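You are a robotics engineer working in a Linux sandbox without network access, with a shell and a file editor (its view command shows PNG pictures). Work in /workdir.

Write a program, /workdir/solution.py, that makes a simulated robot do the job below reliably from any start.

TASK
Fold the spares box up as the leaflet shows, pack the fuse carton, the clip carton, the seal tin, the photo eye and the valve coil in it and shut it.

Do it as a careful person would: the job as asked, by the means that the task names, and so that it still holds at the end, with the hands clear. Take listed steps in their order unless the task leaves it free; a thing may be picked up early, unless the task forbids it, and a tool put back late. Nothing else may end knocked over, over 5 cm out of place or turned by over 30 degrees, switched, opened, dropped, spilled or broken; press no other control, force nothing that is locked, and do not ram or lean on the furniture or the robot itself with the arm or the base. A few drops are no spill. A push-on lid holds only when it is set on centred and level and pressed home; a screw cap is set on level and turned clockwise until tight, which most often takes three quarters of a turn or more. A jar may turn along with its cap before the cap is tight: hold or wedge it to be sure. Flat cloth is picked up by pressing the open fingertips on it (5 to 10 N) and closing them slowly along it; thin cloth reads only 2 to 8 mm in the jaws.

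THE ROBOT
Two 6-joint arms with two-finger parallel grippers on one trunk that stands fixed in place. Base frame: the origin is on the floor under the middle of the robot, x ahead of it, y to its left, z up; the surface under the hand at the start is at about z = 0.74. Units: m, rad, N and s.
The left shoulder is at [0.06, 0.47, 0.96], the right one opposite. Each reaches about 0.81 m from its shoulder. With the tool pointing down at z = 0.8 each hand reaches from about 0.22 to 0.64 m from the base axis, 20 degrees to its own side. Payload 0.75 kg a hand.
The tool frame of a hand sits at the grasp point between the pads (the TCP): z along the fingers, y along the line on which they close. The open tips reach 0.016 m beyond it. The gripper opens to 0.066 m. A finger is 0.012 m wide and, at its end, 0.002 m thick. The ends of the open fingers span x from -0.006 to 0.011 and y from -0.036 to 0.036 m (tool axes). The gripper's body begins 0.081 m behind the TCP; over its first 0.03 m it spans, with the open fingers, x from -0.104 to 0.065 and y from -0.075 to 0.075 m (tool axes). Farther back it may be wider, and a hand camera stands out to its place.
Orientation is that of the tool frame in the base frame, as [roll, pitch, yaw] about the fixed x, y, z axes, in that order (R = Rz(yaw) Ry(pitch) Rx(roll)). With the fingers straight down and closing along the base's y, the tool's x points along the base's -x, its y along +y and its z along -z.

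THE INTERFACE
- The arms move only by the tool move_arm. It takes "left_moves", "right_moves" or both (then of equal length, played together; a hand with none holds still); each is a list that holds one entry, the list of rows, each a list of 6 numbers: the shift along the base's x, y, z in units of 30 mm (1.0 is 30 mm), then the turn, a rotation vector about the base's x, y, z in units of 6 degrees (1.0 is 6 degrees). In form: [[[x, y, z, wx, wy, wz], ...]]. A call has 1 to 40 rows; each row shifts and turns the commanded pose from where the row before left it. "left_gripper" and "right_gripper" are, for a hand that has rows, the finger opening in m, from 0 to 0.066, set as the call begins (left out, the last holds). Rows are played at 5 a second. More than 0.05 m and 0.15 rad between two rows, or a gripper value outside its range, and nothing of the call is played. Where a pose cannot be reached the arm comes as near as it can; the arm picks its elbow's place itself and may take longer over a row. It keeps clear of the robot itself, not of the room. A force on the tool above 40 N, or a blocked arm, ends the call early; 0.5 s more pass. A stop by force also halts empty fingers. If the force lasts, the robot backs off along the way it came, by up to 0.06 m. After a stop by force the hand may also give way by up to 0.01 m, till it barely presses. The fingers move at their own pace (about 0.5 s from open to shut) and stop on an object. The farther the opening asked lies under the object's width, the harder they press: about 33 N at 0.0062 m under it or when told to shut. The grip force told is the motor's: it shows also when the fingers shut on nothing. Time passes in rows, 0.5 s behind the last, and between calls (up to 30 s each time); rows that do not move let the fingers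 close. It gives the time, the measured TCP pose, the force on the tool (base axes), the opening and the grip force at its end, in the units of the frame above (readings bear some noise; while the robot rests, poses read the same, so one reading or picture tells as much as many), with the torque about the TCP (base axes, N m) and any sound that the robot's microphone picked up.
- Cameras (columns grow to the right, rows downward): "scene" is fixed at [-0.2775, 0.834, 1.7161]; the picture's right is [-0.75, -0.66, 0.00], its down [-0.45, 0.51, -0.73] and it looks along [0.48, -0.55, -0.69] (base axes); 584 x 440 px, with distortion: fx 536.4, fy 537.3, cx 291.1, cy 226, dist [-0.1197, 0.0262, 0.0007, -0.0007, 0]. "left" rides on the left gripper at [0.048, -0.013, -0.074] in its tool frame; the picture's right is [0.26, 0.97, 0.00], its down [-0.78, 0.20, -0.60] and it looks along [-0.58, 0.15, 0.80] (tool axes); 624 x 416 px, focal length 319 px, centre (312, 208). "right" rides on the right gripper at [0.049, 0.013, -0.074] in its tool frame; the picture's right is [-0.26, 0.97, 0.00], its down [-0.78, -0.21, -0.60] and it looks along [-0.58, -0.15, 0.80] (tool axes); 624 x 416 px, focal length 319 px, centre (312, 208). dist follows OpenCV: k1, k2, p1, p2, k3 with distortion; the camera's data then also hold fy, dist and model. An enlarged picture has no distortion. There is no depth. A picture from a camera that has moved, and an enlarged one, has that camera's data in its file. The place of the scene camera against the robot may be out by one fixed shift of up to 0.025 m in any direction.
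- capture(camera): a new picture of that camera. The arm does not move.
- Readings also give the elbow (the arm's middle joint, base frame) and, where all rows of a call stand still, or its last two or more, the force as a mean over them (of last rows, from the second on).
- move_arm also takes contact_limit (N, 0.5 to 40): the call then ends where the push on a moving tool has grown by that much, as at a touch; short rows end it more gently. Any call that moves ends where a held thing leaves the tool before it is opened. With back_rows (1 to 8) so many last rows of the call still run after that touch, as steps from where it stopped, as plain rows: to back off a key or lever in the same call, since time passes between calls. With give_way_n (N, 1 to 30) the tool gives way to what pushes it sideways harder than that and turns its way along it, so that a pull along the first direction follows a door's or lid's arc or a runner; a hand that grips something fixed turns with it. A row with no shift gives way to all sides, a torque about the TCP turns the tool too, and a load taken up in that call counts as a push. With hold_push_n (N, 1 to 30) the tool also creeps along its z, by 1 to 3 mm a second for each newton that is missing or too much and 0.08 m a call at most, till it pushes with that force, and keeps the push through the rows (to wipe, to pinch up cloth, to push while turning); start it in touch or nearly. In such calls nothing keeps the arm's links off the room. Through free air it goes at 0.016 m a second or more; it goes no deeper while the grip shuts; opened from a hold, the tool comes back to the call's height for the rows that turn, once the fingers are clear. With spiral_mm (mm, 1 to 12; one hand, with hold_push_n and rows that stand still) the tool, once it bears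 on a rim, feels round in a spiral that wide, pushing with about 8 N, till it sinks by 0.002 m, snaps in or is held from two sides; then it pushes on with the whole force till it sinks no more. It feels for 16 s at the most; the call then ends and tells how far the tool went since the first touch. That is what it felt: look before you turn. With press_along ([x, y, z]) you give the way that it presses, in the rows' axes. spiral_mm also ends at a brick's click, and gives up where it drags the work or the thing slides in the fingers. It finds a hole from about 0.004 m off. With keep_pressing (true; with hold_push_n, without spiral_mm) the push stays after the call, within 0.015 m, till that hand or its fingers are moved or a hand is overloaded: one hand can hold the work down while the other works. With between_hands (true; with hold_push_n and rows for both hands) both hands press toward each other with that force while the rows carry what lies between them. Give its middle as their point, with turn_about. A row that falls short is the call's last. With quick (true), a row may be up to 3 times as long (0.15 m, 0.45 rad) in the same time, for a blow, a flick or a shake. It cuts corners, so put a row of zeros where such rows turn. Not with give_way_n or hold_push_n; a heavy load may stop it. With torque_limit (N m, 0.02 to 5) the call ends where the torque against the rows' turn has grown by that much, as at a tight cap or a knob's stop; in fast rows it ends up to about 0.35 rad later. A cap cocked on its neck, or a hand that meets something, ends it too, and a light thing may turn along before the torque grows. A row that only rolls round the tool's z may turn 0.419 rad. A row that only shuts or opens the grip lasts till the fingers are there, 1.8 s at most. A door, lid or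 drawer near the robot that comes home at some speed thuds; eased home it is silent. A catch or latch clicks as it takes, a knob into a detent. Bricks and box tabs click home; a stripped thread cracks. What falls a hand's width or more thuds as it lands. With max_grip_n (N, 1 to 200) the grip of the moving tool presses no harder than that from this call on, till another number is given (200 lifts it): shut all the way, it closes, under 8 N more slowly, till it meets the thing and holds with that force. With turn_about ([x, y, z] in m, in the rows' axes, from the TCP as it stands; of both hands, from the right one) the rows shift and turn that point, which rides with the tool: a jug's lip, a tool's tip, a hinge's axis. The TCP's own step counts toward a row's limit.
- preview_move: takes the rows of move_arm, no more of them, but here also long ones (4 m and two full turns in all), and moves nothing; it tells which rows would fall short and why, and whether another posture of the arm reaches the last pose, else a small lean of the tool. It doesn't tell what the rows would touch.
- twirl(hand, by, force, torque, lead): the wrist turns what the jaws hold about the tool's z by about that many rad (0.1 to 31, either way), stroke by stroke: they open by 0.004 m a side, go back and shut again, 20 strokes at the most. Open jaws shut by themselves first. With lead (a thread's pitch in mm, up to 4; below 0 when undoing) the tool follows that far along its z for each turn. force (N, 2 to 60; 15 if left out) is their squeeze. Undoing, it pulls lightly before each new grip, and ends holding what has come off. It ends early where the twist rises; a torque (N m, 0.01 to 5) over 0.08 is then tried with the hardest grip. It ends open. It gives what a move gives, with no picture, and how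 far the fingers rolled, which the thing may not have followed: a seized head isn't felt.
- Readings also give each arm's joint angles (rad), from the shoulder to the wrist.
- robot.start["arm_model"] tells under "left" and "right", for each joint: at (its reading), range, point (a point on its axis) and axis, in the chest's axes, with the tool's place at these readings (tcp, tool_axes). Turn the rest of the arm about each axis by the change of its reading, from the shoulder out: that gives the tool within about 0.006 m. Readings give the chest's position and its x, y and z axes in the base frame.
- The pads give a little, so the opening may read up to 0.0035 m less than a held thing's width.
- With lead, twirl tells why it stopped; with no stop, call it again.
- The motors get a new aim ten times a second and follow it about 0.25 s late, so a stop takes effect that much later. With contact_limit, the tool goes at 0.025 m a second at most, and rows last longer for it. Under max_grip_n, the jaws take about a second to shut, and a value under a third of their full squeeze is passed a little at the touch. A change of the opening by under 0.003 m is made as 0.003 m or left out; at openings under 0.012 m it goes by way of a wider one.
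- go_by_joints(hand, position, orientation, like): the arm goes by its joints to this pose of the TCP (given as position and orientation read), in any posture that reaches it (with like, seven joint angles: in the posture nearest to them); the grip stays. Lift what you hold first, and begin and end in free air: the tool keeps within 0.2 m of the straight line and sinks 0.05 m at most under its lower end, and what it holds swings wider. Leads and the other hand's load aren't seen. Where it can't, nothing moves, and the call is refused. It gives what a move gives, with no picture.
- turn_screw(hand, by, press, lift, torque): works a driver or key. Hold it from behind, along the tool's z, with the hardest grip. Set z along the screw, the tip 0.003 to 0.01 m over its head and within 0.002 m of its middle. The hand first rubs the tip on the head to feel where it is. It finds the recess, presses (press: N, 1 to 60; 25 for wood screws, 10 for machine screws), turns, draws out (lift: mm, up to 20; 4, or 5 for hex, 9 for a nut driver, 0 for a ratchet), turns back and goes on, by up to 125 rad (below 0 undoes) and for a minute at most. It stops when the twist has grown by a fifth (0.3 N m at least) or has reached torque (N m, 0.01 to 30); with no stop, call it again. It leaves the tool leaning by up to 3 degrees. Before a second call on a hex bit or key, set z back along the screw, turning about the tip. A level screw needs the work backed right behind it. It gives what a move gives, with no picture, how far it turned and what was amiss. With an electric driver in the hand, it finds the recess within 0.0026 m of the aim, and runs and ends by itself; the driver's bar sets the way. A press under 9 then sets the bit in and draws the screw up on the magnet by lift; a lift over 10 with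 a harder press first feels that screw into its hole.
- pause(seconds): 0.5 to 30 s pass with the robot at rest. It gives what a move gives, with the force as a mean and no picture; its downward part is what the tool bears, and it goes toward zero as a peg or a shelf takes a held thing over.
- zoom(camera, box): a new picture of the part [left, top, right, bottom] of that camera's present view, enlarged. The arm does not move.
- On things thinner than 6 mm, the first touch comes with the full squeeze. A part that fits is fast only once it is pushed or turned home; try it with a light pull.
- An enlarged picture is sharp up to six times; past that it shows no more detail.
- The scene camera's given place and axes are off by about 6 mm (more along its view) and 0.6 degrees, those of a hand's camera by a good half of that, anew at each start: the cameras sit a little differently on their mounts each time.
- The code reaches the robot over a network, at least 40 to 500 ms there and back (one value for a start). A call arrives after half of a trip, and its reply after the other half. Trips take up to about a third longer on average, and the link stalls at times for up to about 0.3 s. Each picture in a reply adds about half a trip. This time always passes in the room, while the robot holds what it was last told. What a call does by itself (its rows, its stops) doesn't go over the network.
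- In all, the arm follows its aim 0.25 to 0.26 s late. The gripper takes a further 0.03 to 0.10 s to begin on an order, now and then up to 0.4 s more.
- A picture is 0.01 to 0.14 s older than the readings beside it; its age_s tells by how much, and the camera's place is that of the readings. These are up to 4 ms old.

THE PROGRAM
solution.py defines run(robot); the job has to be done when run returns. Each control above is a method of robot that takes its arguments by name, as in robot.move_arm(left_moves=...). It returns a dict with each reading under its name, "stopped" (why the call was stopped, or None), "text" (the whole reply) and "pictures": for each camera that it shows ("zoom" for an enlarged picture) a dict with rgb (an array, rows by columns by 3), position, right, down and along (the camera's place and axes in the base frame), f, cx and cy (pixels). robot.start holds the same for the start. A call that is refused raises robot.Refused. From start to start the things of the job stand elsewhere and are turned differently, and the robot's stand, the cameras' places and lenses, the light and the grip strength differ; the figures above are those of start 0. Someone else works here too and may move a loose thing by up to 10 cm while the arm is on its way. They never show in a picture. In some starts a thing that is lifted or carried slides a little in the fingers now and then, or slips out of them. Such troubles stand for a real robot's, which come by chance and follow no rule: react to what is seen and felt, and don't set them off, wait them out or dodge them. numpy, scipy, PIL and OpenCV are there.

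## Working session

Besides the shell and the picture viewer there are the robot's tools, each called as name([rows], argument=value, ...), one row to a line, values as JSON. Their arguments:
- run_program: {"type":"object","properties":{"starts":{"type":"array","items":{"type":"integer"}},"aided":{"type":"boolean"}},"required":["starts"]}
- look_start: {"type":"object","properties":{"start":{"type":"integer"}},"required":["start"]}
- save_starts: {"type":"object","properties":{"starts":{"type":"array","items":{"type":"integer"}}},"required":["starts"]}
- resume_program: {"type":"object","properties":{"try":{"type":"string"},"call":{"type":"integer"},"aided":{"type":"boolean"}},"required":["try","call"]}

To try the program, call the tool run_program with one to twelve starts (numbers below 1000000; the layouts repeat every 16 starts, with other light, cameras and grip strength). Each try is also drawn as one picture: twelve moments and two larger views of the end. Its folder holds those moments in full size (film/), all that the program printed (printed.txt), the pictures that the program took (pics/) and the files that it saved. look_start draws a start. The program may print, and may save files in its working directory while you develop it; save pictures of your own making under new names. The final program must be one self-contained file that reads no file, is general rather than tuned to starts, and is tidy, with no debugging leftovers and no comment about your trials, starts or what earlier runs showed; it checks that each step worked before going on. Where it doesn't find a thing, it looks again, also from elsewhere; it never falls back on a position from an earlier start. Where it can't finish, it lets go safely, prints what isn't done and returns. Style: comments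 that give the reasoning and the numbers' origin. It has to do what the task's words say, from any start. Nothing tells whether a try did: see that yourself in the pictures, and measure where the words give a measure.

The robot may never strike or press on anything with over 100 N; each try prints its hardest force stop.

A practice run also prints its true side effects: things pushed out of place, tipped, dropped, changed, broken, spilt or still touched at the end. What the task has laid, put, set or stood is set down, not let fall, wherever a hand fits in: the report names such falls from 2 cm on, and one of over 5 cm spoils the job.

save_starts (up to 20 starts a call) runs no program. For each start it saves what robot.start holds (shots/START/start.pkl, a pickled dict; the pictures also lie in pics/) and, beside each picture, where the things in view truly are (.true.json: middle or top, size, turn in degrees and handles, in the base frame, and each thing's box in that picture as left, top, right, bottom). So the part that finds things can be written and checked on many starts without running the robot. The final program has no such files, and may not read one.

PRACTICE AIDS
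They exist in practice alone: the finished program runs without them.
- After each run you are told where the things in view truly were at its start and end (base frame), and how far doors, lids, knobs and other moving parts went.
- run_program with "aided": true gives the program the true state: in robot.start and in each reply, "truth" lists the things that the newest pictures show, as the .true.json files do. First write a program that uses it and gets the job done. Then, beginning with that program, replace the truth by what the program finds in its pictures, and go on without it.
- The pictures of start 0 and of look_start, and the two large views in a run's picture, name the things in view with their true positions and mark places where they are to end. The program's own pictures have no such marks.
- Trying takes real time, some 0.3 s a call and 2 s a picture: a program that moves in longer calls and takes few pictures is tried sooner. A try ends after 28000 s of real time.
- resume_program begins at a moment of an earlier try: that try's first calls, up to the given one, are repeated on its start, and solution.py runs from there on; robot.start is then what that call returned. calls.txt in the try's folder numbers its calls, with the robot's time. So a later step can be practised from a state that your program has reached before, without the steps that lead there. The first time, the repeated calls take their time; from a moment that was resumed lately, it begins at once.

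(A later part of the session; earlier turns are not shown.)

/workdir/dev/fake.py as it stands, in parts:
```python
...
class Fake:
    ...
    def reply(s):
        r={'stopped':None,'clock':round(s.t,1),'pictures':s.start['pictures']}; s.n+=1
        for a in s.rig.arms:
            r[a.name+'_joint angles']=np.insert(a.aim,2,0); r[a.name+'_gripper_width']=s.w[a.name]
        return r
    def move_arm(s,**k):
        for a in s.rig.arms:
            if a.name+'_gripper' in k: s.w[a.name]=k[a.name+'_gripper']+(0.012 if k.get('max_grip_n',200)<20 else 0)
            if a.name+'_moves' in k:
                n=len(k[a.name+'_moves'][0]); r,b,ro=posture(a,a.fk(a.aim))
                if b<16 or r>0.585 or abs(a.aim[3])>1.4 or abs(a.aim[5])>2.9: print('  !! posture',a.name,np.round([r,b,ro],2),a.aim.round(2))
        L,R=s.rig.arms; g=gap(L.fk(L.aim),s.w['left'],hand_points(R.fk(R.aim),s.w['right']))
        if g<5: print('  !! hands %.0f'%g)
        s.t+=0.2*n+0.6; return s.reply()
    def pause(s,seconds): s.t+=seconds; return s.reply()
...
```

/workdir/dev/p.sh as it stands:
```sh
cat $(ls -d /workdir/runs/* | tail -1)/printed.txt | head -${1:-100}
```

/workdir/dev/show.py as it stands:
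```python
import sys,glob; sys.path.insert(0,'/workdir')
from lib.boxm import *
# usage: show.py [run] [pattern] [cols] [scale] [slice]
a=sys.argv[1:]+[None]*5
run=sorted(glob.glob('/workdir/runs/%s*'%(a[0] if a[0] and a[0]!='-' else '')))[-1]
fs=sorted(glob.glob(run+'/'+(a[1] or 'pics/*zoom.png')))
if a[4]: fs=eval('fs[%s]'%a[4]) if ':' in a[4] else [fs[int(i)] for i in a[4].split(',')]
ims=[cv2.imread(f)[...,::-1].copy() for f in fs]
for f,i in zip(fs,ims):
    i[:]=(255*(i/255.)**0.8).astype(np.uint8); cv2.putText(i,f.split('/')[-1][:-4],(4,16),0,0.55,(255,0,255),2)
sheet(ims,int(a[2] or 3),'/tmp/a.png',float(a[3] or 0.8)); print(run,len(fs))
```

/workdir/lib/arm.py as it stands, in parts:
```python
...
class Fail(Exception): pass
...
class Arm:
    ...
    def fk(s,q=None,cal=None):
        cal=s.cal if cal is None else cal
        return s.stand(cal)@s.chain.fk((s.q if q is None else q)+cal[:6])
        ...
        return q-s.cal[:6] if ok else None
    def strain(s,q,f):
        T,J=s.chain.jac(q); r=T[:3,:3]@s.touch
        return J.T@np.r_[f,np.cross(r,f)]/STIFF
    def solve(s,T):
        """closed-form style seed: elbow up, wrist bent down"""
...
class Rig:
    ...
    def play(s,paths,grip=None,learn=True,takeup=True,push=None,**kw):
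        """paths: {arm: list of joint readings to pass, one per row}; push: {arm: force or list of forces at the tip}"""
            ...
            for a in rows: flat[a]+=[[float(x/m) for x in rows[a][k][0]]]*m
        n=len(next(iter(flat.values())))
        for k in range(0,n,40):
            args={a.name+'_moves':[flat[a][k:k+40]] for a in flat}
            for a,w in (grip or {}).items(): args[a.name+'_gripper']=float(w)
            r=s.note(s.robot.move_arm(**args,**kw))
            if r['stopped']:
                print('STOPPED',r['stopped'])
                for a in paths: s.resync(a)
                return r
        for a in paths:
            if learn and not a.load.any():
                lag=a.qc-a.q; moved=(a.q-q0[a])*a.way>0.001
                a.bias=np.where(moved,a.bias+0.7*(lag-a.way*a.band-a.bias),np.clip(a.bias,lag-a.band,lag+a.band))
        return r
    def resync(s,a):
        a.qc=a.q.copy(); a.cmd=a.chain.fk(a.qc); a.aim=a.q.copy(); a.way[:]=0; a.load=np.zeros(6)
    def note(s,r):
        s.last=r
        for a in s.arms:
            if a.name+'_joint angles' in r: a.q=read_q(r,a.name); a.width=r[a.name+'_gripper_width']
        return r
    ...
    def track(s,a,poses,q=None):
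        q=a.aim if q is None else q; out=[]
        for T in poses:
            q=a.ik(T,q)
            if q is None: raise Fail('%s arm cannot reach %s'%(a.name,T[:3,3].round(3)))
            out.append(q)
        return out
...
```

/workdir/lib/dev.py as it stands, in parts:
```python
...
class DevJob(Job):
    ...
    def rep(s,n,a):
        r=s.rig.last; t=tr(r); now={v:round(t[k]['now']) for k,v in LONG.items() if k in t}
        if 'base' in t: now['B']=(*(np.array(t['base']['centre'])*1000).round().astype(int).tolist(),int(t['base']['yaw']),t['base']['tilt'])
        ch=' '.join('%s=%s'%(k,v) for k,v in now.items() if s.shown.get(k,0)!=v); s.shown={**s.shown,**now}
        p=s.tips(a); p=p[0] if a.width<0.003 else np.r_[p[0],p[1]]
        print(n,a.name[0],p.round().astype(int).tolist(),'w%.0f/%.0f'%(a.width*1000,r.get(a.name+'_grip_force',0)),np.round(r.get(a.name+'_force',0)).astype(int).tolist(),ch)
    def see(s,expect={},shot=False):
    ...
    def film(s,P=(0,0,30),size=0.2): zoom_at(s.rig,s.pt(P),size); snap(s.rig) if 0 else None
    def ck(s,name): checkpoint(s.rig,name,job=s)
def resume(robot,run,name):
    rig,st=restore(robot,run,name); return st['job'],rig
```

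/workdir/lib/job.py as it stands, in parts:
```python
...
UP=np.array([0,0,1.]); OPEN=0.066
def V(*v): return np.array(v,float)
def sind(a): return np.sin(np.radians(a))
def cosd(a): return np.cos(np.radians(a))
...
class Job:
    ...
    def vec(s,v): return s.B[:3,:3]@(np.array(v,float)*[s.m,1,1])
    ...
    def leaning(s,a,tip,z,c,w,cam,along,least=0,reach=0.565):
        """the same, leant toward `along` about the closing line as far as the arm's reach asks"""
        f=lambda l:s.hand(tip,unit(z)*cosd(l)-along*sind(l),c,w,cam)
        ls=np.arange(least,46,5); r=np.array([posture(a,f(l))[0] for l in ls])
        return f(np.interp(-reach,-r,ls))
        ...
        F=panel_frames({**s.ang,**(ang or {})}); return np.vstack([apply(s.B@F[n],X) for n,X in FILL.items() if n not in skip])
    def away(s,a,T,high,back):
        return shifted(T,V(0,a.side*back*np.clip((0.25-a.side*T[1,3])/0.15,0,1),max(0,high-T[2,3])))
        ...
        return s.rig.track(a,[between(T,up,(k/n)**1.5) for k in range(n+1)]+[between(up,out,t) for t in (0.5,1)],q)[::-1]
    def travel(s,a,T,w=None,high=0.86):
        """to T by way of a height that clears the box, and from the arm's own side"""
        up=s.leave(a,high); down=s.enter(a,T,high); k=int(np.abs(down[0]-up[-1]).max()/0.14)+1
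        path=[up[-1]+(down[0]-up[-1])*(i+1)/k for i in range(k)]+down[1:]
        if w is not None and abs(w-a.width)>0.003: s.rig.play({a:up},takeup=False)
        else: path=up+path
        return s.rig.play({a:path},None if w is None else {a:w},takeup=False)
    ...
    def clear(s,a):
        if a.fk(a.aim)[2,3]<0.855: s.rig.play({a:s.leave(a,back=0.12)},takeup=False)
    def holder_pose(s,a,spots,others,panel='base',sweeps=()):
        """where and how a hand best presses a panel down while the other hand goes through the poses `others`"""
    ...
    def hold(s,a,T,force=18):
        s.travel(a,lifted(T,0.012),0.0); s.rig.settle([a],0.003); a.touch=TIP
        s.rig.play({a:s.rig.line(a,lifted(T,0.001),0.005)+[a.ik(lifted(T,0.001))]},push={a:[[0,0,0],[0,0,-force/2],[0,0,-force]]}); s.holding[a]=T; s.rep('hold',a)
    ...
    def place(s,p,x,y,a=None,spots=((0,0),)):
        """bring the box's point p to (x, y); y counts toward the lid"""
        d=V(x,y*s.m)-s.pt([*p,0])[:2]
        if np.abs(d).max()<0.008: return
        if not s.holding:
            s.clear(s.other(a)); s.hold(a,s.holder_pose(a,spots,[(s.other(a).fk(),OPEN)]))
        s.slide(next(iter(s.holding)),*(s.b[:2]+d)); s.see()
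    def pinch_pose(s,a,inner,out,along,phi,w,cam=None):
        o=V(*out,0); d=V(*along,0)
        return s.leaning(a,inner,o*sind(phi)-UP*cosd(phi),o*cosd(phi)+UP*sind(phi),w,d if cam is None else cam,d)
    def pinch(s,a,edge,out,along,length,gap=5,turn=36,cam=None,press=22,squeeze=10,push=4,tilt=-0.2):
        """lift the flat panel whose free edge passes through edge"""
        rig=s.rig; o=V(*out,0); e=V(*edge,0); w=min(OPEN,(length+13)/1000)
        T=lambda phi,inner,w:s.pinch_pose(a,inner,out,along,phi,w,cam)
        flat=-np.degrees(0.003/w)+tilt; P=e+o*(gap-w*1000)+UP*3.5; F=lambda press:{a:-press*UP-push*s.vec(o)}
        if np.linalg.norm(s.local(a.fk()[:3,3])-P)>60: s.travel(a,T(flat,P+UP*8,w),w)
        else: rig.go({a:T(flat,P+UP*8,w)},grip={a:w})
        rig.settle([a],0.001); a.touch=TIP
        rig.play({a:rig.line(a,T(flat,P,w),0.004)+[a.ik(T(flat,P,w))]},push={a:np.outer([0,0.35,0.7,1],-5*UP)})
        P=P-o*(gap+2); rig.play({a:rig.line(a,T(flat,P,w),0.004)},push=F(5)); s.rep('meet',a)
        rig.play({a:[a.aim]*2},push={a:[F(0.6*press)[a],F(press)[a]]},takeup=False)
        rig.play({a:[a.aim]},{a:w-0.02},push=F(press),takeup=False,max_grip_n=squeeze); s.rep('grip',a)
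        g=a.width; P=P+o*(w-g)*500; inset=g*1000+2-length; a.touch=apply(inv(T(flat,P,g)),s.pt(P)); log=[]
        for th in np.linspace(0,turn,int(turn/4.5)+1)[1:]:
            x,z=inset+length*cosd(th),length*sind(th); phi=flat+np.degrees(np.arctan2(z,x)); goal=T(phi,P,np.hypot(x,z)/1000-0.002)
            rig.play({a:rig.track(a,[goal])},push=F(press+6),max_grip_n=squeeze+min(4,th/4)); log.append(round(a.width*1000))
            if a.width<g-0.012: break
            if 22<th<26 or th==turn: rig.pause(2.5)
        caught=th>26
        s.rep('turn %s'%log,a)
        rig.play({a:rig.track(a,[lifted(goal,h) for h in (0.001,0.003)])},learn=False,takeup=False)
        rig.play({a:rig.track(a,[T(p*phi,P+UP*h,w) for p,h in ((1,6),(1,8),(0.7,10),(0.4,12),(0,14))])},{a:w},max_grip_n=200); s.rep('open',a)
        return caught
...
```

resume_program(try="024_start2", call=79, aided=true)

```text
start 2: the program ran to its end; ended at 379 s after 96 calls; force stops 0; side effects: kit carton is still touched; picture: runs/034_start2/film.png
truly, at the start (base frame, m): spares box middle [0.397, -0.009, 0.741], turned 2.0 degrees; fuse carton middle [0.383, -0.287, 0.75], turned -97.0 degrees; spares box inside top [0.397, -0.008, 0.743], turned 2.0 degrees; clip carton middle [0.562, 0.375, 0.75], turned 79.0 degrees; seal tin middle [0.538, -0.311, 0.749], turned -177.0 degrees; photo eye middle [0.584, -0.224, 0.75], turned 178.0 degrees; valve coil middle [0.451, 0.382, 0.751], turned 46.0 degrees; spares box left front ear middle [0.279, -0.122, 0.741], turned to -0.0 degrees (shut 90.0, open 0.0); spares box wall top middle [0.403, -0.147, 0.741], turned to -0.0 degrees (shut 90.0, open 0.0); spares box front wall middle [0.402, -0.117, 0.741], turned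 to -0.0 degrees (shut 90.0, open 0.0); spares box inner wall middle [0.404, -0.177, 0.741], turned to -0.0 degrees (shut 90.0, open 0.0); spares box left back ear middle [0.27, 0.093, 0.741], turned to 0.0 degrees (shut 90.0, open 0.0); spares box left side middle [0.274, -0.014, 0.741], turned to 0.0 degrees (shut 90.0, open 0.0); spares box back wall middle [0.393, 0.099, 0.741], turned to -0.0 degrees (shut 90.0, open 0.0); spares box left lid wing middle [0.276, 0.2, 0.741], turned to 0.0 degrees (shut 90.0, open 0.0); spares box lid middle [0.388, 0.202, 0.741], turned to 0.0 degrees (shut 90.0, open 0.0)
truly, at the end (base frame, m): spares box middle [0.371, 0.04, 0.741], turned 6.0 degrees; fuse carton middle [0.383, -0.287, 0.75], turned -97.0 degrees; spares box inside top [0.371, 0.042, 0.743], turned 6.0 degrees; clip carton middle [0.562, 0.375, 0.75], turned 79.0 degrees; seal tin middle [0.538, -0.311, 0.749], turned -177.0 degrees; photo eye middle [0.584, -0.224, 0.75], turned 178.0 degrees; valve coil middle [0.451, 0.382, 0.751], turned 46.0 degrees; spares box front wall middle [0.383, -0.067, 0.742], turned to 0.6 degrees (shut 90.0, open 0.0); spares box right back ear middle [0.434, 0.126, 0.773], turned to 89.8 degrees (shut 90.0, open 0.0); spares box wall top middle [0.386, -0.097, 0.742], turned to -0.0 degrees (shut 90.0, open 0.0); spares box right front ear middle [0.451, -0.029, 0.773], turned to 89.9 degrees (shut 90.0, open 0.0); spares box left front ear middle [0.307, -0.046, 0.773], turned to 89.2 degrees (shut 90.0, open 0.0); spares box inner wall middle [0.389, -0.126, 0.742], turned to -0.0 degrees (shut 90.0, open 0.0); spares box right side middle [0.471, 0.052, 0.768], turned to 79.5 degrees (shut 90.0, open 0.0); spares box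 back wall middle [0.359, 0.148, 0.741], turned to -0.0 degrees (shut 90.0, open 0.0); spares box left side middle [0.27, 0.029, 0.768], turned to 78.6 degrees (shut 90.0, open 0.0)
truly, parts that move: spares box left front ear turns from 90 (shut) to 0 (open) degrees: -0 at the start, -0 to 151.6 on the way, 89.2 at the end; spares box wall top turns from 90 (shut) to 0 (open) degrees: -0 at the start, -0 to -0 on the way, -0 at the end; spares box front wall turns from 90 (shut) to 0 (open) degrees: -0 at the start, -0 to 0.6 on the way, 0.6 at the end; spares box inner wall turns from 90 (shut) to 0 (open) degrees: -0 at the start, -0 to -0 on the way, -0 at the end; spares box left back ear turns from 90 (shut) to 0 (open) degrees: 0 at the start, 0 to 152.5 on the way, 90.4 at the end; spares box left side turns from 90 (shut) to 0 (open) degrees: 0 at the start, 0 to 83.2 on the way, 78.6 at the end; spares box back wall turns from 90 (shut) to 0 (open) degrees: -0 at the start, -0.7 to -0 on the way, -0 at the end; spares box left lid wing turns from 90 (shut) to 0 (open) degrees: 0 at the start, 0 to 0 on the way, 0 at the end
0, 65, 4] w0/26 [-4, 7, 25] B=(359, -44, 741, 4, 0)
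meet r [82, -55, 3, 148, -54, 0] w66/0 [1, -3, 3] B=(359, -45, 741, 4, 0)
grip r [83, -54, 3, 148, -53, 0] w65/10 [6, 1, 19] 
turn [63, 63, 63, 62, 47] r [82, -53, 3, 128, -53, 15] w47/0 [3, 2, 21] sideR=2 B=(357, -47, 741, 3, 0)
open r [85, -55, 22, 151, -55, 23] w66/0 [-7, -6, 2] 
meet r [81, -55, 4, 147, -54, 0] w66/1 [13, 9, 0] B=(357, -48, 741, 2, 0)
grip r [86, -59, 3, 143, -58, 0] w57/10 [8, 2, 14] B=(354, -49, 741, 1, 0)
turn [56, 56, 56, 56, 56, 51, 50, 50] r [87, -59, 4, 131, -60, 28] w50/14 [12, 7, 17] sideR=32 B=(351, -50, 741, 0, 0)
open r [87, -56, 20, 153, -56, 20] w66/0 [-7, -7, 2] sideR=13 B=(350, -50, 741, -1, 0)
under r [86, -56, 13, 152, -56, 4] w66/0 [-1, 0, 2] 
over r [0, -53, 40, 65, -53, 32] w66/0 [8, 5, 3] sideR=135 fearR=-1 bearR=-1 B=(349, -51, 741, -2, 0)
eased r [52, -54, 47, 117, -54, 38] w66/0 [-7, -6, 0] sideR=79 B=(348, -51, 741, -2, 0)
CKPT 034_start2 sides call 122 t 246.6
slid l [-10, 64, 4] w0/25 [-3, 1, 16] B=(359, -54, 741, -2, 0)
  holder margin 18 [21. 62.  4.] [ 0.49 32.78 24.41]
hold l [26, 66, 4] w0/26 [-4, 5, 26] B=(359, -52, 741, -2, 0)
ear r [-105, -124, 29, -100, -124, 30] w5/0 [2, 5, -4] B=(360, -53, 741, -2, 0)
round r [-80, -41, 34] w2/16 [3, 5, 5] fearL=151 B=(359, -56, 741, 0, 0)
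back r [-56, -84, 38] w2/16 [5, 5, 3] sideL=79 fearL=89 B=(359, -57, 741, 0, 0)
off r [-72, -91, 64, -73, -70, 63] w20/0 [0, -1, -4] sideL=78
ear r [98, -124, 29, 108, -124, 27] w10/0 [-1, -2, 1] 
round r [82, -40, 32] w2/17 [-9, -8, 1] sideR=80 fearR=152
back r [61, -76, 36] w2/18 [5, 6, 0] fearR=92 B=(360, -57, 741, 0, 0)
off r [70, -70, 67, 69, -90, 67] w20/0 [1, 0, -4] fearR=90
CKPT 034_start2 fears call 146 t 306.7
slid l [25, 65, 4] w0/26 [3, -2, 6] sideR=79 B=(370, 38, 741, 6, 0)
  holder margin 10 [  4. -64.   4.] [  0.5   40.82 -12.93]
hold r [-1, -67, 3] w0/25 [-6, -7, 24] B=(370, 39, 741, 6, 0)
ear l [-92, 124, 31, -110, 124, 27] w18/0 [-2, 3, 2] 
round l [-81, 41, 32] w2/16 [2, -1, 3] sideL=82 bearL=152
back l [-61, 75, 35] w2/16 [3, -3, -2] sideL=81 bearL=94
off l [-69, 65, 69, -69, 85, 69] w20/0 [0, 1, -4] sideL=79 bearL=90
ear l [106, 125, 27, 99, 126, 28] w7/0 [4, -3, -3] B=(370, 40, 741, 6, 0)
round l [79, 41, 33] w2/16 [-10, 8, 0] sideR=80 bearR=151 front=1 back=-1 B=(370, 40, 742, 6, 0)
back l [62, 78, 36] w2/17 [7, -6, -2] bearR=93 back=0 B=(371, 40, 741, 6, 0)
off l [68, 88, 70, 68, 68, 69] w20/0 [-1, -1, -5] bearR=90
CKPT 034_start2 bears call 175 t 378.7
```

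```bash
cd /workdir; sh dev/p.sh 22
```

```text
  holder margin 7 [-5. 62.  4.] [ 0.45 21.17  0.97]
hold l [-10, 65, 4] w0/26 [-4, 7, 25] B=(359, -44, 741, 4, 0)
meet r [82, -55, 3, 148, -54, 0] w66/0 [1, -3, 3] B=(359, -45, 741, 4, 0)
grip r [83, -54, 3, 148, -53, 0] w65/10 [6, 1, 19] 
turn [63, 63, 63, 62, 47] r [82, -53, 3, 128, -53, 15] w47/0 [3, 2, 21] sideR=2 B=(357, -47, 741, 3, 0)
open r [85, -55, 22, 151, -55, 23] w66/0 [-7, -6, 2] 
meet r [81, -55, 4, 147, -54, 0] w66/1 [13, 9, 0] B=(357, -48, 741, 2, 0)
grip r [86, -59, 3, 143, -58, 0] w57/10 [8, 2, 14] B=(354, -49, 741, 1, 0)
turn [56, 56, 56, 56, 56, 51, 50, 50] r [87, -59, 4, 131, -60, 28] w50/14 [12, 7, 17] sideR=32 B=(351, -50, 741, 0, 0)
open r [87, -56, 20, 153, -56, 20] w66/0 [-7, -7, 2] sideR=13 B=(350, -50, 741, -1, 0)
under r [86, -56, 13, 152, -56, 4] w66/0 [-1, 0, 2] 
over r [0, -53, 40, 65, -53, 32] w66/0 [8, 5, 3] sideR=135 fearR=-1 bearR=-1 B=(349, -51, 741, -2, 0)
eased r [52, -54, 47, 117, -54, 38] w66/0 [-7, -6, 0] sideR=79 B=(348, -51, 741, -2, 0)
CKPT 034_start2 sides call 122 t 246.6
slid l [-10, 64, 4] w0/25 [-3, 1, 16] B=(359, -54, 741, -2, 0)
  holder margin 18 [21. 62.  4.] [ 0.49 32.78 24.41]
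hold l [26, 66, 4] w0/26 [-4, 5, 26] B=(359, -52, 741, -2, 0)
ear r [-105, -124, 29, -100, -124, 30] w5/0 [2, 5, -4] B=(360, -53, 741, -2, 0)
round r [-80, -41, 34] w2/16 [3, 5, 5] fearL=151 B=(359, -56, 741, 0, 0)
back r [-56, -84, 38] w2/16 [5, 5, 3] sideL=79 fearL=89 B=(359, -57, 741, 0, 0)
off r [-72, -91, 64, -73, -70, 63] w20/0 [0, -1, -4] sideL=78
ear r [98, -124, 29, 108, -124, 27] w10/0 [-1, -2, 1] 
```

```bash
cd /workdir
python - <<'EOF'
s=open('lib/job.py').read()
s=s.replace("""            if 22<th<26 or th==turn: rig.pause(2.5)
        caught=th>26""","""            if len(log) in (steps//2,steps-2,steps): rig.pause(2.5)
        caught=len(log)>steps-3""").replace("np.linspace(0,turn,int(turn/4.5)+1)[1:]:","np.linspace(0,turn,steps+1)[1:]:").replace("; log=[]","; log=[]; steps=int(turn/4.5)")
s+='''    def front(s):
        rig=s.rig; a=s.frontarm; b=s.lidarm; o=V(0,-1,0); d=V(-1,0,0); H=V(0,-81.6,1.5); ray=lambda t:o*cosd(t)+UP*sind(t)
        s.place((0,0),0.36,0.02,b,[(0,40)]); s.clear(a)
        def raise_pose(al,be,off=0):
            top=H+53.1*ray(al); e=top+56.5*ray(al+be); th=al+be
            tip=e-1.5*ray(th+90)-12*(ray(104) if th<76 else ray(th)); tip[2]=max(tip[2],2.5)
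            return s.leaning(a,tip+o*off,-ray(82),-ray(-8),OPEN,d,d)
        def roll_pose(y,z,tau,w): return s.leaning(a,H+V(0,y,z-1.5),-ray(90-tau),ray(180-tau),w/1000,d,d)
        roll=[(-2,42,60,52),(-2,42,40,48),(-2,42,20,44),(-2,40,0,41),(-2,30,0,36),(-2,22,0,28),(-2,18,0,20),(-2,16,0,12)]
        s.hold(b,s.holder_pose(b,[(x,y) for x in (-15,0,15) for y in (20,35,50)],[(raise_pose(90,30),OPEN)]+[(roll_pose(*p),p[3]/1000) for p in roll[2:5]]+[(s.pinch_pose(a,V(0,-129,3),(0,-1),(-1,0),42,OPEN),OPEN)]))
        for press,squeeze,tilt in ((22,10,0),(24,12,-0.6),(24,12,0.6),(24,14,0)):
            if s.ang['top']+s.ang['inner']+2*s.ang['front']<5: s.see({'top':8*s.pinch(a,(0,-192.8),(0,-1),(-1,0),55,turn=50,press=press,squeeze=squeeze,tilt=tilt)})
        be=s.ang['top']+s.ang['inner']; al=s.ang['front']
        rig.go({a:raise_pose(al,be,6)},grip={a:OPEN},tol=0.002); s.rep('under',a)
        als=np.linspace(al,92,19); a.touch=TIP
        rig.play({a:rig.track(a,[raise_pose(t,np.interp(t,[al,al+15,92],[be,be+15,40])) for t in als])},push={a:[s.vec(2*ray(t+110)-3*o*max(0,1-t/40)) for t in als]}); s.rep('up',a); s.film()
        rig.pause(4)
        rig.play({a:rig.track(a,[raise_pose(t,b,h) for t,b,h in ((85,35,0),(75,30,0),(65,25,0),(55,20,0),(50,20,8))])},learn=False); s.rep('eased',a); s.see({'front':50}); s.ck('front1')
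        s.travel(a,roll_pose(-95,34,60,52),0.052,high=0.87); s.rep('before',a); s.film()
        rig.go({a:roll_pose(*roll[0])},0.01); s.rep('in',a); s.film()
        for p in roll[1:]:
            rig.go({a:roll_pose(*p)},0.008,{a:p[3]/1000}); s.rep('roll',a)
        s.film()
        r=rig.play({a:[a.aim]},{a:0.0},takeup=False); s.rep('squeeze',a); print(r['text'][-300:])
        rig.play({a:[a.aim]},{a:0.025},takeup=False); s.rep('open',a); s.clear(a); s.film(); s.see()
'''
open('lib/job.py','w').write(s)
s=open('lib/dev.py').read()
s=s.replace(".tolist(),ch)",".tolist(),ch,r.get('sound') or '')")
open('lib/dev.py','w').write(s)
EOF
cat > solution.py <<'EOF'
import sys; sys.path.insert(0,'/workdir')
from lib.dev import *
def run(robot):
    j,rig=resume(robot,'034_start2','bears')
    j.front(); j.ck('front')
EOF
python dev/fake.py | grep -E '!!|margin|Err|sim|Fail'
```

```text
  !! posture right [  0.4   43.32 -16.23] [ 0.71  0.28  1.93  0.24  0.7  -2.94]
  holder margin 6 [ 5. 48.  4.] [ 0.4  20.77 63.19]Traceback (most recent call last):
  File "/workdir/dev/fake.py", line 26, in <module>
    t=time.time(); f=Fake(); runpy.run_path('/workdir/solution.py')['run'](f); print('sim %.0f s, %d calls, cpu %.1f s'%(f.t,f.n,time.time()-t))
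                             ~~~~~~~~~~~~~~~~~~~~~~~~~~~~~~~~~~~~~~~~~~~~~^^^
  File "/workdir/solution.py", line 5, in run
    j.front(); j.ck('front')
    ~~~~~~~^^
  File "/workdir/lib/job.py", line 177, in front
    s.hold(b,s.holder_pose(b,[(x,y) for x in (-15,0,15) for y in (20,35,50)],[(raise_pose(90,30),OPEN)]+[(roll_pose(*p),p[3]/1000) for p in roll[2:5]]+[(s.pinch_pose(a,V(0,-129,3),(0,-1),(-1,0),42,OPEN),OPEN)]))
    ~~~~~~^^^^^^^^^^^^^^^^^^^^^^^^^^^^^^^^^^^^^^^^^^^^^^^^^^^^^^^^^^^^^^^^^^^^^^^^^^^^^^^^^^^^^^^^^^^^^^^^^^^^^^^^^^^^^^^^^^^^^^^^^^^^^^^^^^^^^^^^^^^^^^^^^^^^^^^^^^^^^^^^^^^^^^^^^^^^^^^^^^^^^^^^^^^^^^^^^^^^^^^^^
  File "/workdir/lib/job.py", line 83, in hold
    s.travel(a,lifted(T,0.012),0.0); s.rig.settle([a],0.003); a.touch=TIP
    ~~~~~~~~^^^^^^^^^^^^^^^^^^^^^^^
  File "/workdir/lib/job.py", line 59, in travel
    up=s.leave(a,high); down=s.enter(a,T,high); k=int(np.abs(down[0]-up[-1]).max()/0.14)+1
                             ~~~~~~~^^^^^^^^^^
  File "/workdir/lib/job.py", line 56, in enter
    return s.rig.track(a,[between(T,up,(k/n)**1.5) for k in range(n+1)]+[between(up,out,t) for t in (0.5,1)],q)[::-1]
           ~~~~~~~~~~~^^^^^^^^^^^^^^^^^^^^^^^^^^^^^^^^^^^^^^^^^^^^^^^^^^^^^^^^^^^^^^^^^^^^^^^^^^^^^^^^^^^^^^^^^
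  File "/workdir/lib/arm.py", line 97, in track
    if q is None: raise Fail('%s arm cannot reach %s'%(a.name,T[:3,3].round(3)))
                  ^^^^^^^^^^^^^^^^^^^^^^^^^^^^^^^^^^^^^^^^^^^^^^^^^^^^^^^^^^^^^^
lib.arm.Fail: left arm cannot reach [0.355 0.078 0.86 ]
```

```bash
cd /workdir; python - <<'EOF'
s=open('lib/job.py').read()
a=s.index("    def away(s,a,T"); b=s.index("    def travel(")
s=s[:a]+'''    def way_out(s,a,q,high,back):
        """joint path from q up to the height high and then toward the arm's own side; the wrist's joints stay as they are"""
        p=a.fk(q)[:3,3]; rise=max(0,high-p[2]); n=int(rise/0.025)+1; side=V(0,a.side*back*np.clip((0.25-a.side*p[1])/0.15,0,1),0); path=[]
        for d in [UP*rise*((k+1)/n)**1.4 for k in range(n)]+[UP*rise+side*t for t in (0.5,1)]:
            q=a.carry(q,p+d); path.append(q)
        return path
    def leave(s,a,high=0.86,back=0.08):
        s.holding.pop(a,None); return s.way_out(a,a.aim,high,back)
    def enter(s,a,T,high=0.86,back=0.08):
        q=a.solve(T)
        if q is None: raise Fail('%s arm cannot reach %s'%(a.name,T[:3,3].round(3)))
        return s.way_out(a,q,high,back)[::-1]+[q]
'''+s[b:]
s=s.replace("s.place((0,0),0.36,0.02,b,[(0,40)])","s.place((0,0),0.37,-0.02,b,[(0,40)])")
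open('lib/job.py','w').write(s)
s=open('lib/arm.py').read()
s=s.replace("    def strain(",'''    def carry(s,q,p):
        """the first three joints alone bring the TCP to p"""
        q=q.copy()
        for _ in range(6):
            J=s.chain.jac(q+s.cal[:6])[1][:3,:3]; q[:3]+=np.linalg.solve(J.T@J+1e-4*np.eye(3),J.T@(p-s.fk(q)[:3,3]))
        return q
    def strain(''')
open('lib/arm.py','w').write(s)
s=open('dev/fake.py').read()
s=s.replace("abs(a.aim[3])>1.4 or abs(a.aim[5])>2.9","abs(a.aim[3])>1.5 or abs(a.aim[5])>3.0")
s=s.replace("t=time.time(); f=Fake();","sys.tracebacklimit=-2; import traceback; sys.excepthook=lambda t,e,tb:print('Err',repr(e),[(f.name,f.lineno) for f in traceback.extract_tb(tb,99)[1:]])\nt=time.time(); f=Fake();")
open('dev/fake.py','w').write(s)
EOF
python dev/fake.py | grep -E '!!|margin|Err|sim|Fail'
```

```text
  holder margin 5 [-5. 48.  4.] [ 0.44 22.99 52.16]
  !! posture right [  0.4   52.58 -91.18] [ 0.54  0.64  1.95  1.56  0.87 -0.89]
Err KeyError('text') [('run', 5), ('front', 192)]
```

```bash
cd /workdir; sed -i "s/r={'stopped':None,/r={'stopped':None,'text':'',/" dev/fake.py; python dev/fake.py | grep -E '!!|margin|Err|sim|Fail'
```

```text
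  holder margin 5 [-5. 48.  4.] [ 0.44 22.99 52.16]
  !! posture right [  0.4   52.58 -91.18] [ 0.54  0.64  1.95  1.56  0.87 -0.89]
sim 79 s, 50 calls, cpu 1.7 s
```

resume_program(try="034_start2", call=175, aided=true)

```text
start 2: the program ran to its end; ended at 474 s after 54 calls; force stops 0; side effects: kit carton is still touched; picture: runs/035_start2/film.png
truly, at the start (base frame, m): spares box middle [0.397, -0.009, 0.741], turned 2.0 degrees; fuse carton middle [0.383, -0.287, 0.75], turned -97.0 degrees; spares box inside top [0.397, -0.008, 0.743], turned 2.0 degrees; clip carton middle [0.562, 0.375, 0.75], turned 79.0 degrees; seal tin middle [0.538, -0.311, 0.749], turned -177.0 degrees; photo eye middle [0.584, -0.224, 0.75], turned 178.0 degrees; valve coil middle [0.451, 0.382, 0.751], turned 46.0 degrees; spares box left front ear middle [0.279, -0.122, 0.741], turned to -0.0 degrees (shut 90.0, open 0.0); spares box wall top middle [0.403, -0.147, 0.741], turned to -0.0 degrees (shut 90.0, open 0.0); spares box front wall middle [0.402, -0.117, 0.741], turned to -0.0 degrees (shut 90.0, open 0.0); spares box inner wall middle [0.404, -0.177, 0.741], turned to -0.0 degrees (shut 90.0, open 0.0); spares box left back ear middle [0.27, 0.093, 0.741], turned to 0.0 degrees (shut 90.0, open 0.0); spares box left side middle [0.274, -0.014, 0.741], turned to 0.0 degrees (shut 90.0, open 0.0); spares box back wall middle [0.393, 0.099, 0.741], turned to -0.0 degrees (shut 90.0, open 0.0); spares box left lid wing middle [0.276, 0.2, 0.741], turned to 0.0 degrees (shut 90.0, open 0.0); spares box lid middle [0.388, 0.202, 0.741], turned to 0.0 degrees (shut 90.0, open 0.0)
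truly, at the end (base frame, m): spares box middle [0.362, 0.071, 0.741], turned 5.0 degrees; fuse carton middle [0.383, -0.287, 0.75], turned -97.0 degrees; spares box inside top [0.362, 0.073, 0.743], turned 5.0 degrees; clip carton middle [0.562, 0.375, 0.75], turned 79.0 degrees; seal tin middle [0.538, -0.311, 0.749], turned -177.0 degrees; photo eye middle [0.584, -0.224, 0.75], turned 178.0 degrees; valve coil middle [0.452, 0.385, 0.751], turned 47.0 degrees; spares box front wall middle [0.37, -0.036, 0.747], turned to 11.9 degrees (shut 90.0, open 0.0); spares box right front ear middle [0.44, -0.001, 0.773], turned to 89.0 degrees (shut 90.0, open 0.0); spares box wall top middle [0.373, -0.065, 0.753], turned to -0.5 degrees (shut 90.0, open 0.0); spares box left front ear middle [0.295, -0.013, 0.773], turned to 88.7 degrees (shut 90.0, open 0.0); spares box inner wall middle [0.375, -0.092, 0.765], turned to 13.5 degrees (shut 90.0, open 0.0); spares box right side middle [0.463, 0.08, 0.768], turned to 79.3 degrees (shut 90.0, open 0.0); spares box left side middle [0.26, 0.063, 0.768], turned to 78.2 degrees (shut 90.0, open 0.0); spares box left back ear middle [0.283, 0.144, 0.773], turned to 89.2 degrees (shut 90.0, open 0.0); spares box right back ear middle [0.428, 0.156, 0.773], turned to 88.5 degrees (shut 90.0, open 0.0)
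truly, parts that move: spares box left front ear turns from 90 (shut) to 0 (open) degrees: -0 at the start, -0 to 151.6 on the way, 88.7 at the end; spares box wall top turns from 90 (shut) to 0 (open) degrees: -0 at the start, -1.2 to 14.7 on the way, -0.5 at the end; spares box front wall turns from 90 (shut) to 0 (open) degrees: -0 at the start, -0.1 to 37.3 on the way, 11.9 at the end; spares box inner wall turns from 90 (shut) to 0 (open) degrees: -0 at the start, -0 to 37.8 on the way, 13.5 at the end; spares box left back ear turns from 90 (shut) to 0 (open) degrees: 0 at the start, 0 to 152.5 on the way, 89.2 at the end; spares box left side turns from 90 (shut) to 0 (open) degrees: 0 at the start, 0 to 83.2 on the way, 78.2 at the end; spares box back wall turns from 90 (shut) to 0 (open) degrees: -0 at the start, -0.7 to -0 on the way, 0 at the end; spares box left lid wing turns from 90 (shut) to 0 (open) degrees: 0 at the start, 0 to 0 on the way, 0 at the end
slid r [-1, -68, 3] w0/25 [1, 1, 6] sideL=78 front=0 B=(371, -23, 741, 5, 0) 
  holder margin 6 [ 5. 48.  4.] [ 0.44 23.54 51.17]
hold l [0, 52, 4] w0/26 [-7, 10, 26] sideR=79 
meet r [2, -128, 3, 0, -194, 0] w66/1 [-5, -10, 8] B=(372, -25, 741, 5, 0) 
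grip r [2, -128, 3, 1, -194, 0] w66/9 [-3, -9, 25]  
turn [66, 66, 65, 65, 64, 64, 64, 63, 60, 56, 53] r [1, -138, 3, 0, -179, 36] w53/11 [-8, -16, 33] top=7 inner=38 
STOPPED stopped in row 2 (right hand): the held thing left the tool; the commanded pose is now the measured one
open r [5, -122, 18, 3, -188, 18] w66/0 [4, 5, -4] top=0 inner=15 B=(373, -24, 741, 5, 0) 
under r [-1, -134, 12, 0, -200, 3] w66/0 [1, 0, 1] top=-1 inner=12 B=(374, -24, 742, 5, 0) 
up r [0, 15, 93, 0, -50, 84] w66/1 [-4, -8, 1] fearR=89 bearL=89 bearR=88 front=37 top=7 inner=27 B=(367, 70, 742, 5, 0) 
eased r [2, -80, 90, 1, -146, 81] w66/0 [6, 5, -1] front=15 top=0 inner=16 B=(366, 73, 742, 5, 0) 
CKPT 035_start2 front1 call 212 t 454.1
before r [0, -150, 76, -1, -176, 32] w52/0 [-2, -2, 3] front=9 inner=14 B=(366, 74, 742, 5, 0) 
in r [-1, -57, 84, -1, -84, 40] w52/0 [-4, -4, 2] front=12 
roll r [1, -47, 68, 0, -84, 38] w48/0 [0, 0, -4]  
roll r [12, -51, 61, 11, -92, 46] w44/0 [-2, -8, 3] B=(366, 74, 741, 5, 0) 
roll r [20, -57, 50, 18, -96, 44] w40/0 [0, -11, 5] B=(365, 73, 741, 5, 0) 
roll r [18, -58, 48, 17, -93, 43] w36/0 [1, -10, 5] B=(364, 73, 742, 5, 0) 
roll r [17, -61, 48, 16, -87, 44] w27/0 [0, -12, 4] B=(363, 72, 741, 5, 0) 
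roll r [10, -71, 39, 9, -91, 38] w20/0 [2, -10, 10] B=(362, 71, 741, 5, 0) 
roll r [6, -77, 39, 5, -89, 39] w12/0 [5, -11, 20]  
squeeze r [5, -83, 38] w0/25 [4, -13, 26]  
h, approached as far as the arm can: row 1 (row 1: the arm would meet the other arm; short by 0.007 m and 0.017 rad)
right joints allow a turn about the tool's z of: [2.094, -0.349]
chest position: [-0.0001, -0.0001, 0.96]
chest axes: [[1.0, 0.0, 0.0001], [0.0, 1.0, 0.0001], [-0.0001, -0.0001, 1.0]]
open r [8, -72, 38, 7, -95, 38] w23/0 [5, -12, 26]  
CKPT 035_start2 front call 229 t 473.5
```

```bash
cd /workdir; sh dev/p.sh 12; python dev/show.py - 'pics/*zoom.png' 3 0.7
```

```text
slid r [-1, -68, 3] w0/25 [1, 1, 6] sideL=78 front=0 B=(371, -23, 741, 5, 0) 
  holder margin 6 [ 5. 48.  4.] [ 0.44 23.54 51.17]
hold l [0, 52, 4] w0/26 [-7, 10, 26] sideR=79 
meet r [2, -128, 3, 0, -194, 0] w66/1 [-5, -10, 8] B=(372, -25, 741, 5, 0) 
grip r [2, -128, 3, 1, -194, 0] w66/9 [-3, -9, 25]  
turn [66, 66, 65, 65, 64, 64, 64, 63, 60, 56, 53] r [1, -138, 3, 0, -179, 36] w53/11 [-8, -16, 33] top=7 inner=38 
STOPPED stopped in row 2 (right hand): the held thing left the tool; the commanded pose is now the measured one
open r [5, -122, 18, 3, -188, 18] w66/0 [4, 5, -4] top=0 inner=15 B=(373, -24, 741, 5, 0) 
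under r [-1, -134, 12, 0, -200, 3] w66/0 [1, 0, 1] top=-1 inner=12 B=(374, -24, 742, 5, 0) 
up r [0, 15, 93, 0, -50, 84] w66/1 [-4, -8, 1] fearR=89 bearL=89 bearR=88 front=37 top=7 inner=27 B=(367, 70, 742, 5, 0) 
eased r [2, -80, 90, 1, -146, 81] w66/0 [6, 5, -1] front=15 top=0 inner=16 B=(366, 73, 742, 5, 0) 
CKPT 035_start2 front1 call 212 t 454.1
/workdir/runs/035_start2 6
```

View /tmp/a.png

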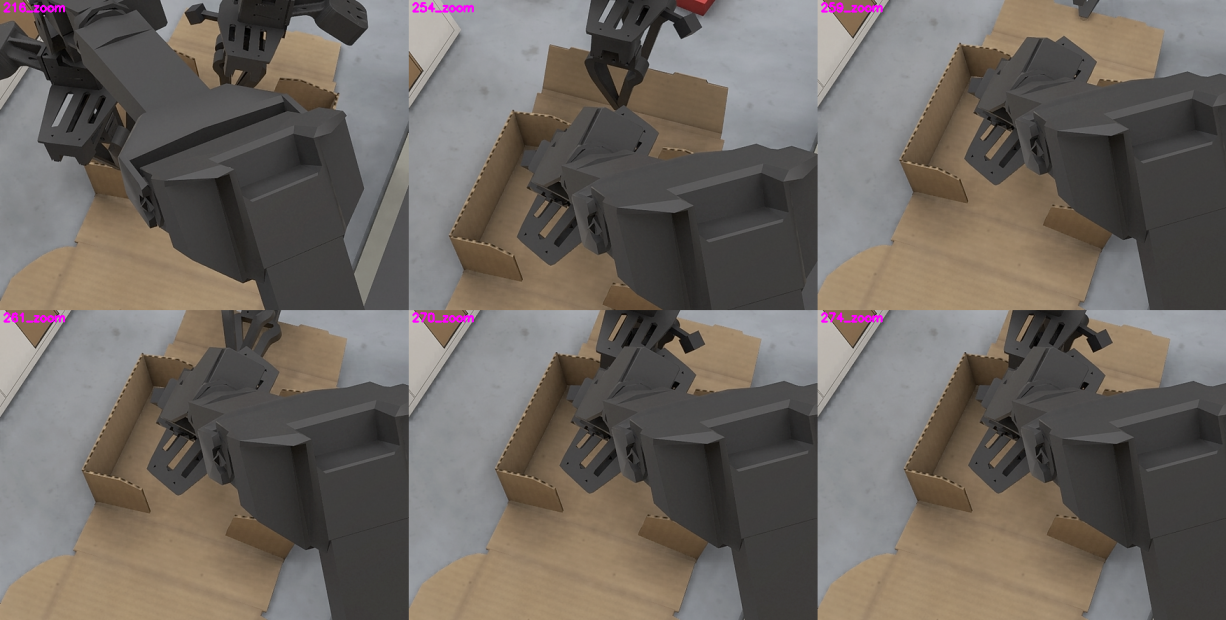

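```bash
cd /workdir
python - <<'EOF'
s=open('lib/arm.py').read()
s=s.replace("""                for a in paths: s.resync(a)
""","""                for a in paths: s.resync(a)
                for a in s.arms:
                    if a not in paths:
                        T=a.cmd; a.cmd=a.chain.fk(a.q); r2=s.note(s.robot.move_arm(**{a.name+'_moves':[[[float(x/3) for x in row(a.cmd,T)]]*3]})); a.cmd=T
                        print('  idle',r.get(a.name+'_force'),r2.get(a.name+'_force'))
""")
open('lib/arm.py','w').write(s)
s=open('lib/job.py').read()
s=s.replace("for h in (0.001,0.003)])},learn=False,takeup=False)","for h in (0.001,0.003)])},{a:min(OPEN,a.width+0.004)},learn=False,takeup=False)")
s=s.replace("print(r['text'][-300:])","print([(k,v) for k,v in r.items() if k[:4] not in ('left','righ','ches','text','trut','pict')])")
open('lib/job.py','w').write(s)
EOF
python dev/fake.py | grep -E '!!|Err|sim|Fail'
```

```text
  !! posture right [  0.4   52.58 -91.18] [ 0.54  0.64  1.95  1.56  0.87 -0.89]
sim 79 s, 50 calls, cpu 1.9 s
```

resume_program(try="034_start2", call=175, aided=true)

```text
start 2: the program ran to its end; ended at 489 s after 61 calls; force stops 6, the hardest at 51 N; side effects: kit carton is still touched; picture: runs/036_start2/film.png
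truly, at the start (base frame, m): spares box middle [0.397, -0.009, 0.741], turned 2.0 degrees; fuse carton middle [0.383, -0.287, 0.75], turned -97.0 degrees; spares box inside top [0.397, -0.008, 0.743], turned 2.0 degrees; clip carton middle [0.562, 0.375, 0.75], turned 79.0 degrees; seal tin middle [0.538, -0.311, 0.749], turned -177.0 degrees; photo eye middle [0.584, -0.224, 0.75], turned 178.0 degrees; valve coil middle [0.451, 0.382, 0.751], turned 46.0 degrees; spares box left front ear middle [0.279, -0.122, 0.741], turned to -0.0 degrees (shut 90.0, open 0.0); spares box wall top middle [0.403, -0.147, 0.741], turned to -0.0 degrees (shut 90.0, open 0.0); spares box front wall middle [0.402, -0.117, 0.741], turned to -0.0 degrees (shut 90.0, open 0.0); spares box inner wall middle [0.404, -0.177, 0.741], turned to -0.0 degrees (shut 90.0, open 0.0); spares box left back ear middle [0.27, 0.093, 0.741], turned to 0.0 degrees (shut 90.0, open 0.0); spares box left side middle [0.274, -0.014, 0.741], turned to 0.0 degrees (shut 90.0, open 0.0); spares box back wall middle [0.393, 0.099, 0.741], turned to -0.0 degrees (shut 90.0, open 0.0); spares box left lid wing middle [0.276, 0.2, 0.741], turned to 0.0 degrees (shut 90.0, open 0.0); spares box lid middle [0.388, 0.202, 0.741], turned to 0.0 degrees (shut 90.0, open 0.0)
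truly, at the end (base frame, m): spares box middle [0.374, -0.025, 0.741], turned 5.0 degrees; fuse carton middle [0.383, -0.287, 0.75], turned -97.0 degrees; clip carton middle [0.562, 0.375, 0.75], turned 79.0 degrees; seal tin middle [0.538, -0.311, 0.749], turned -177.0 degrees; photo eye middle [0.584, -0.224, 0.75], turned 178.0 degrees; valve coil middle [0.451, 0.382, 0.751], turned 46.0 degrees; spares box back wall middle [0.365, 0.083, 0.742], turned to 0.0 degrees (shut 90.0, open 0.0); spares box inner wall middle [0.383, -0.13, 0.819], turned to 23.9 degrees (shut 90.0, open 0.0); spares box right back ear middle [0.443, 0.06, 0.775], turned to 89.5 degrees (shut 90.0, open 0.0); spares box wall top middle [0.384, -0.135, 0.79], turned to 19.6 degrees (shut 90.0, open 0.0); spares box right side middle [0.478, -0.016, 0.767], turned to 73.6 degrees (shut 90.0, open 0.0); spares box front wall middle [0.383, -0.12, 0.764], turned to 58.2 degrees (shut 90.0, open 0.0); spares box left side middle [0.271, -0.034, 0.767], turned to 73.3 degrees (shut 90.0, open 0.0); spares box left front ear middle [0.305, -0.109, 0.775], turned to 90.2 degrees (shut 90.0, open 0.0); spares box right front ear middle [0.457, -0.096, 0.775], turned to 90.1 degrees (shut 90.0, open 0.0); spares box lid middle [0.356, 0.185, 0.742], turned to -0.0 degrees (shut 90.0, open 0.0)
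truly, parts that move: spares box left front ear turns from 90 (shut) to 0 (open) degrees: -0 at the start, -0 to 140 on the way, 90.2 at the end; spares box wall top turns from 90 (shut) to 0 (open) degrees: -0 at the start, -1.1 to 40.5 on the way, 19.6 at the end; spares box front wall turns from 90 (shut) to 0 (open) degrees: -0 at the start, -0.1 to 101.6 on the way, 58.2 at the end; spares box inner wall turns from 90 (shut) to 0 (open) degrees: -0 at the start, -0 to 45.9 on the way, 23.9 at the end; spares box left back ear turns from 90 (shut) to 0 (open) degrees: 0 at the start, 0 to 90.2 on the way, 90.2 at the end; spares box left side turns from 90 (shut) to 0 (open) degrees: 0 at the start, 0 to 78.6 on the way, 73.3 at the end; spares box back wall turns from 90 (shut) to 0 (open) degrees: -0 at the start, -0 to 0.1 on the way, 0 at the end; spares box left lid wing turns from 90 (shut) to 0 (open) degrees: 0 at the start, 0 to 0 on the way, 0 at the end
 r [2, -132, 13, 1, -198, 4] w66/0 [6, 3, -4] top=-1 
up r [0, 17, 97, 0, -49, 88] w66/1 [-4, -7, 2] fearR=96 front=91 top=11 inner=38 
eased r [2, -79, 92, 2, -144, 82] w66/0 [6, 5, -2] fearL=90 fearR=90 front=50 top=1 inner=21 
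CKPT 036_start2 front1 call 214 t 457.1
before r [-2, -149, 80, -3, -175, 36] w52/0 [-4, -2, 3] B=(373, -26, 741, 5, 0) 
in r [3, -62, 84, 3, -88, 40] w51/0 [-3, -6, 3] fearL=104 fearR=106 front=93 top=6 inner=28 
roll r [3, -50, 74, 3, -86, 43] w47/0 [-1, -4, 0] sideR=78 fearL=126 fearR=140 front=98 top=14 inner=40 
roll r [4, -42, 64, 4, -83, 48] w44/0 [-6, -10, 11] sideR=74 fearL=133 fearR=147 front=101 top=26 inner=46 
STOPPED stopped in row 5 (right hand): the force on the tool passed its limit at 40 N (the readings are from after the stop); the commanded pose is now the measured one
  idle [-1.3, 1.3, 3.6] [-4.5, 6.9, 21.2]
roll r [4, -40, 64, 5, -81, 62] w41/0 [1, 2, 3] sideR=71 fearL=137 fearR=137 top=28 inner=45 B=(374, -25, 741, 5, 0) 
STOPPED stopped in row 6 (right hand): the force on the tool passed its limit at 44 N (the readings are from after the stop); the commanded pose is now the measured one
  idle [-1.2, 2.3, 5.7] [-4.5, 6.5, 21.6]
roll r [3, -40, 64, 5, -75, 62] w36/0 [-2, -2, 2] fearL=140 fearR=139 front=102 top=30 inner=43 
STOPPED stopped in row 7 (right hand): the force on the tool passed its limit at 46 N (the readings are from after the stop); the commanded pose is now the measured one
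  idle [-1.8, 1.3, 4.4] [-5.1, 6.0, 20.6]
roll r [3, -40, 63, 4, -67, 62] w27/0 [-2, -4, 3] sideR=72 fearL=139 front=101 top=33 inner=41 
STOPPED stopped in row 7 (right hand): the force on the tool passed its limit at 51 N (the readings are from after the stop); the commanded pose is now the measured one
  idle [-1.8, 2.1, 5.4] [-3.2, 4.4, 18.6]
roll r [2, -40, 62, 4, -59, 61] w19/0 [-3, -3, 2] sideR=73 fearL=140 fearR=140 front=100 top=38 inner=37 
STOPPED stopped in row 8 (right hand): the force on the tool passed its limit at 49 N (the readings are from after the stop); the commanded pose is now the measured one
  idle [-2.2, 2.4, 4.7] [-2.9, 3.1, 20.5]
roll r [2, -40, 62, 3, -52, 62] w12/0 [-2, -2, 3] fearL=139 fearR=139 top=39 inner=36 
squeeze r [2, -44, 63] w0/25 [-2, -2, 4] sideR=74 fearL=133 fearR=133 front=98 top=37 inner=39 
[('stopped', None), ('clock', 485.9), ('stops so far', '6, the hardest at 51 N')]
open r [3, -32, 64, 5, -57, 62] w25/0 [-1, -1, 7] front=99 top=36 
CKPT 036_start2 front call 236 t 488.5
```

```bash
cd /workdir; python dev/show.py - 'pics/*zoom.png' 3 0.7 -5:
```

```text
/workdir/runs/036_start2 5
```

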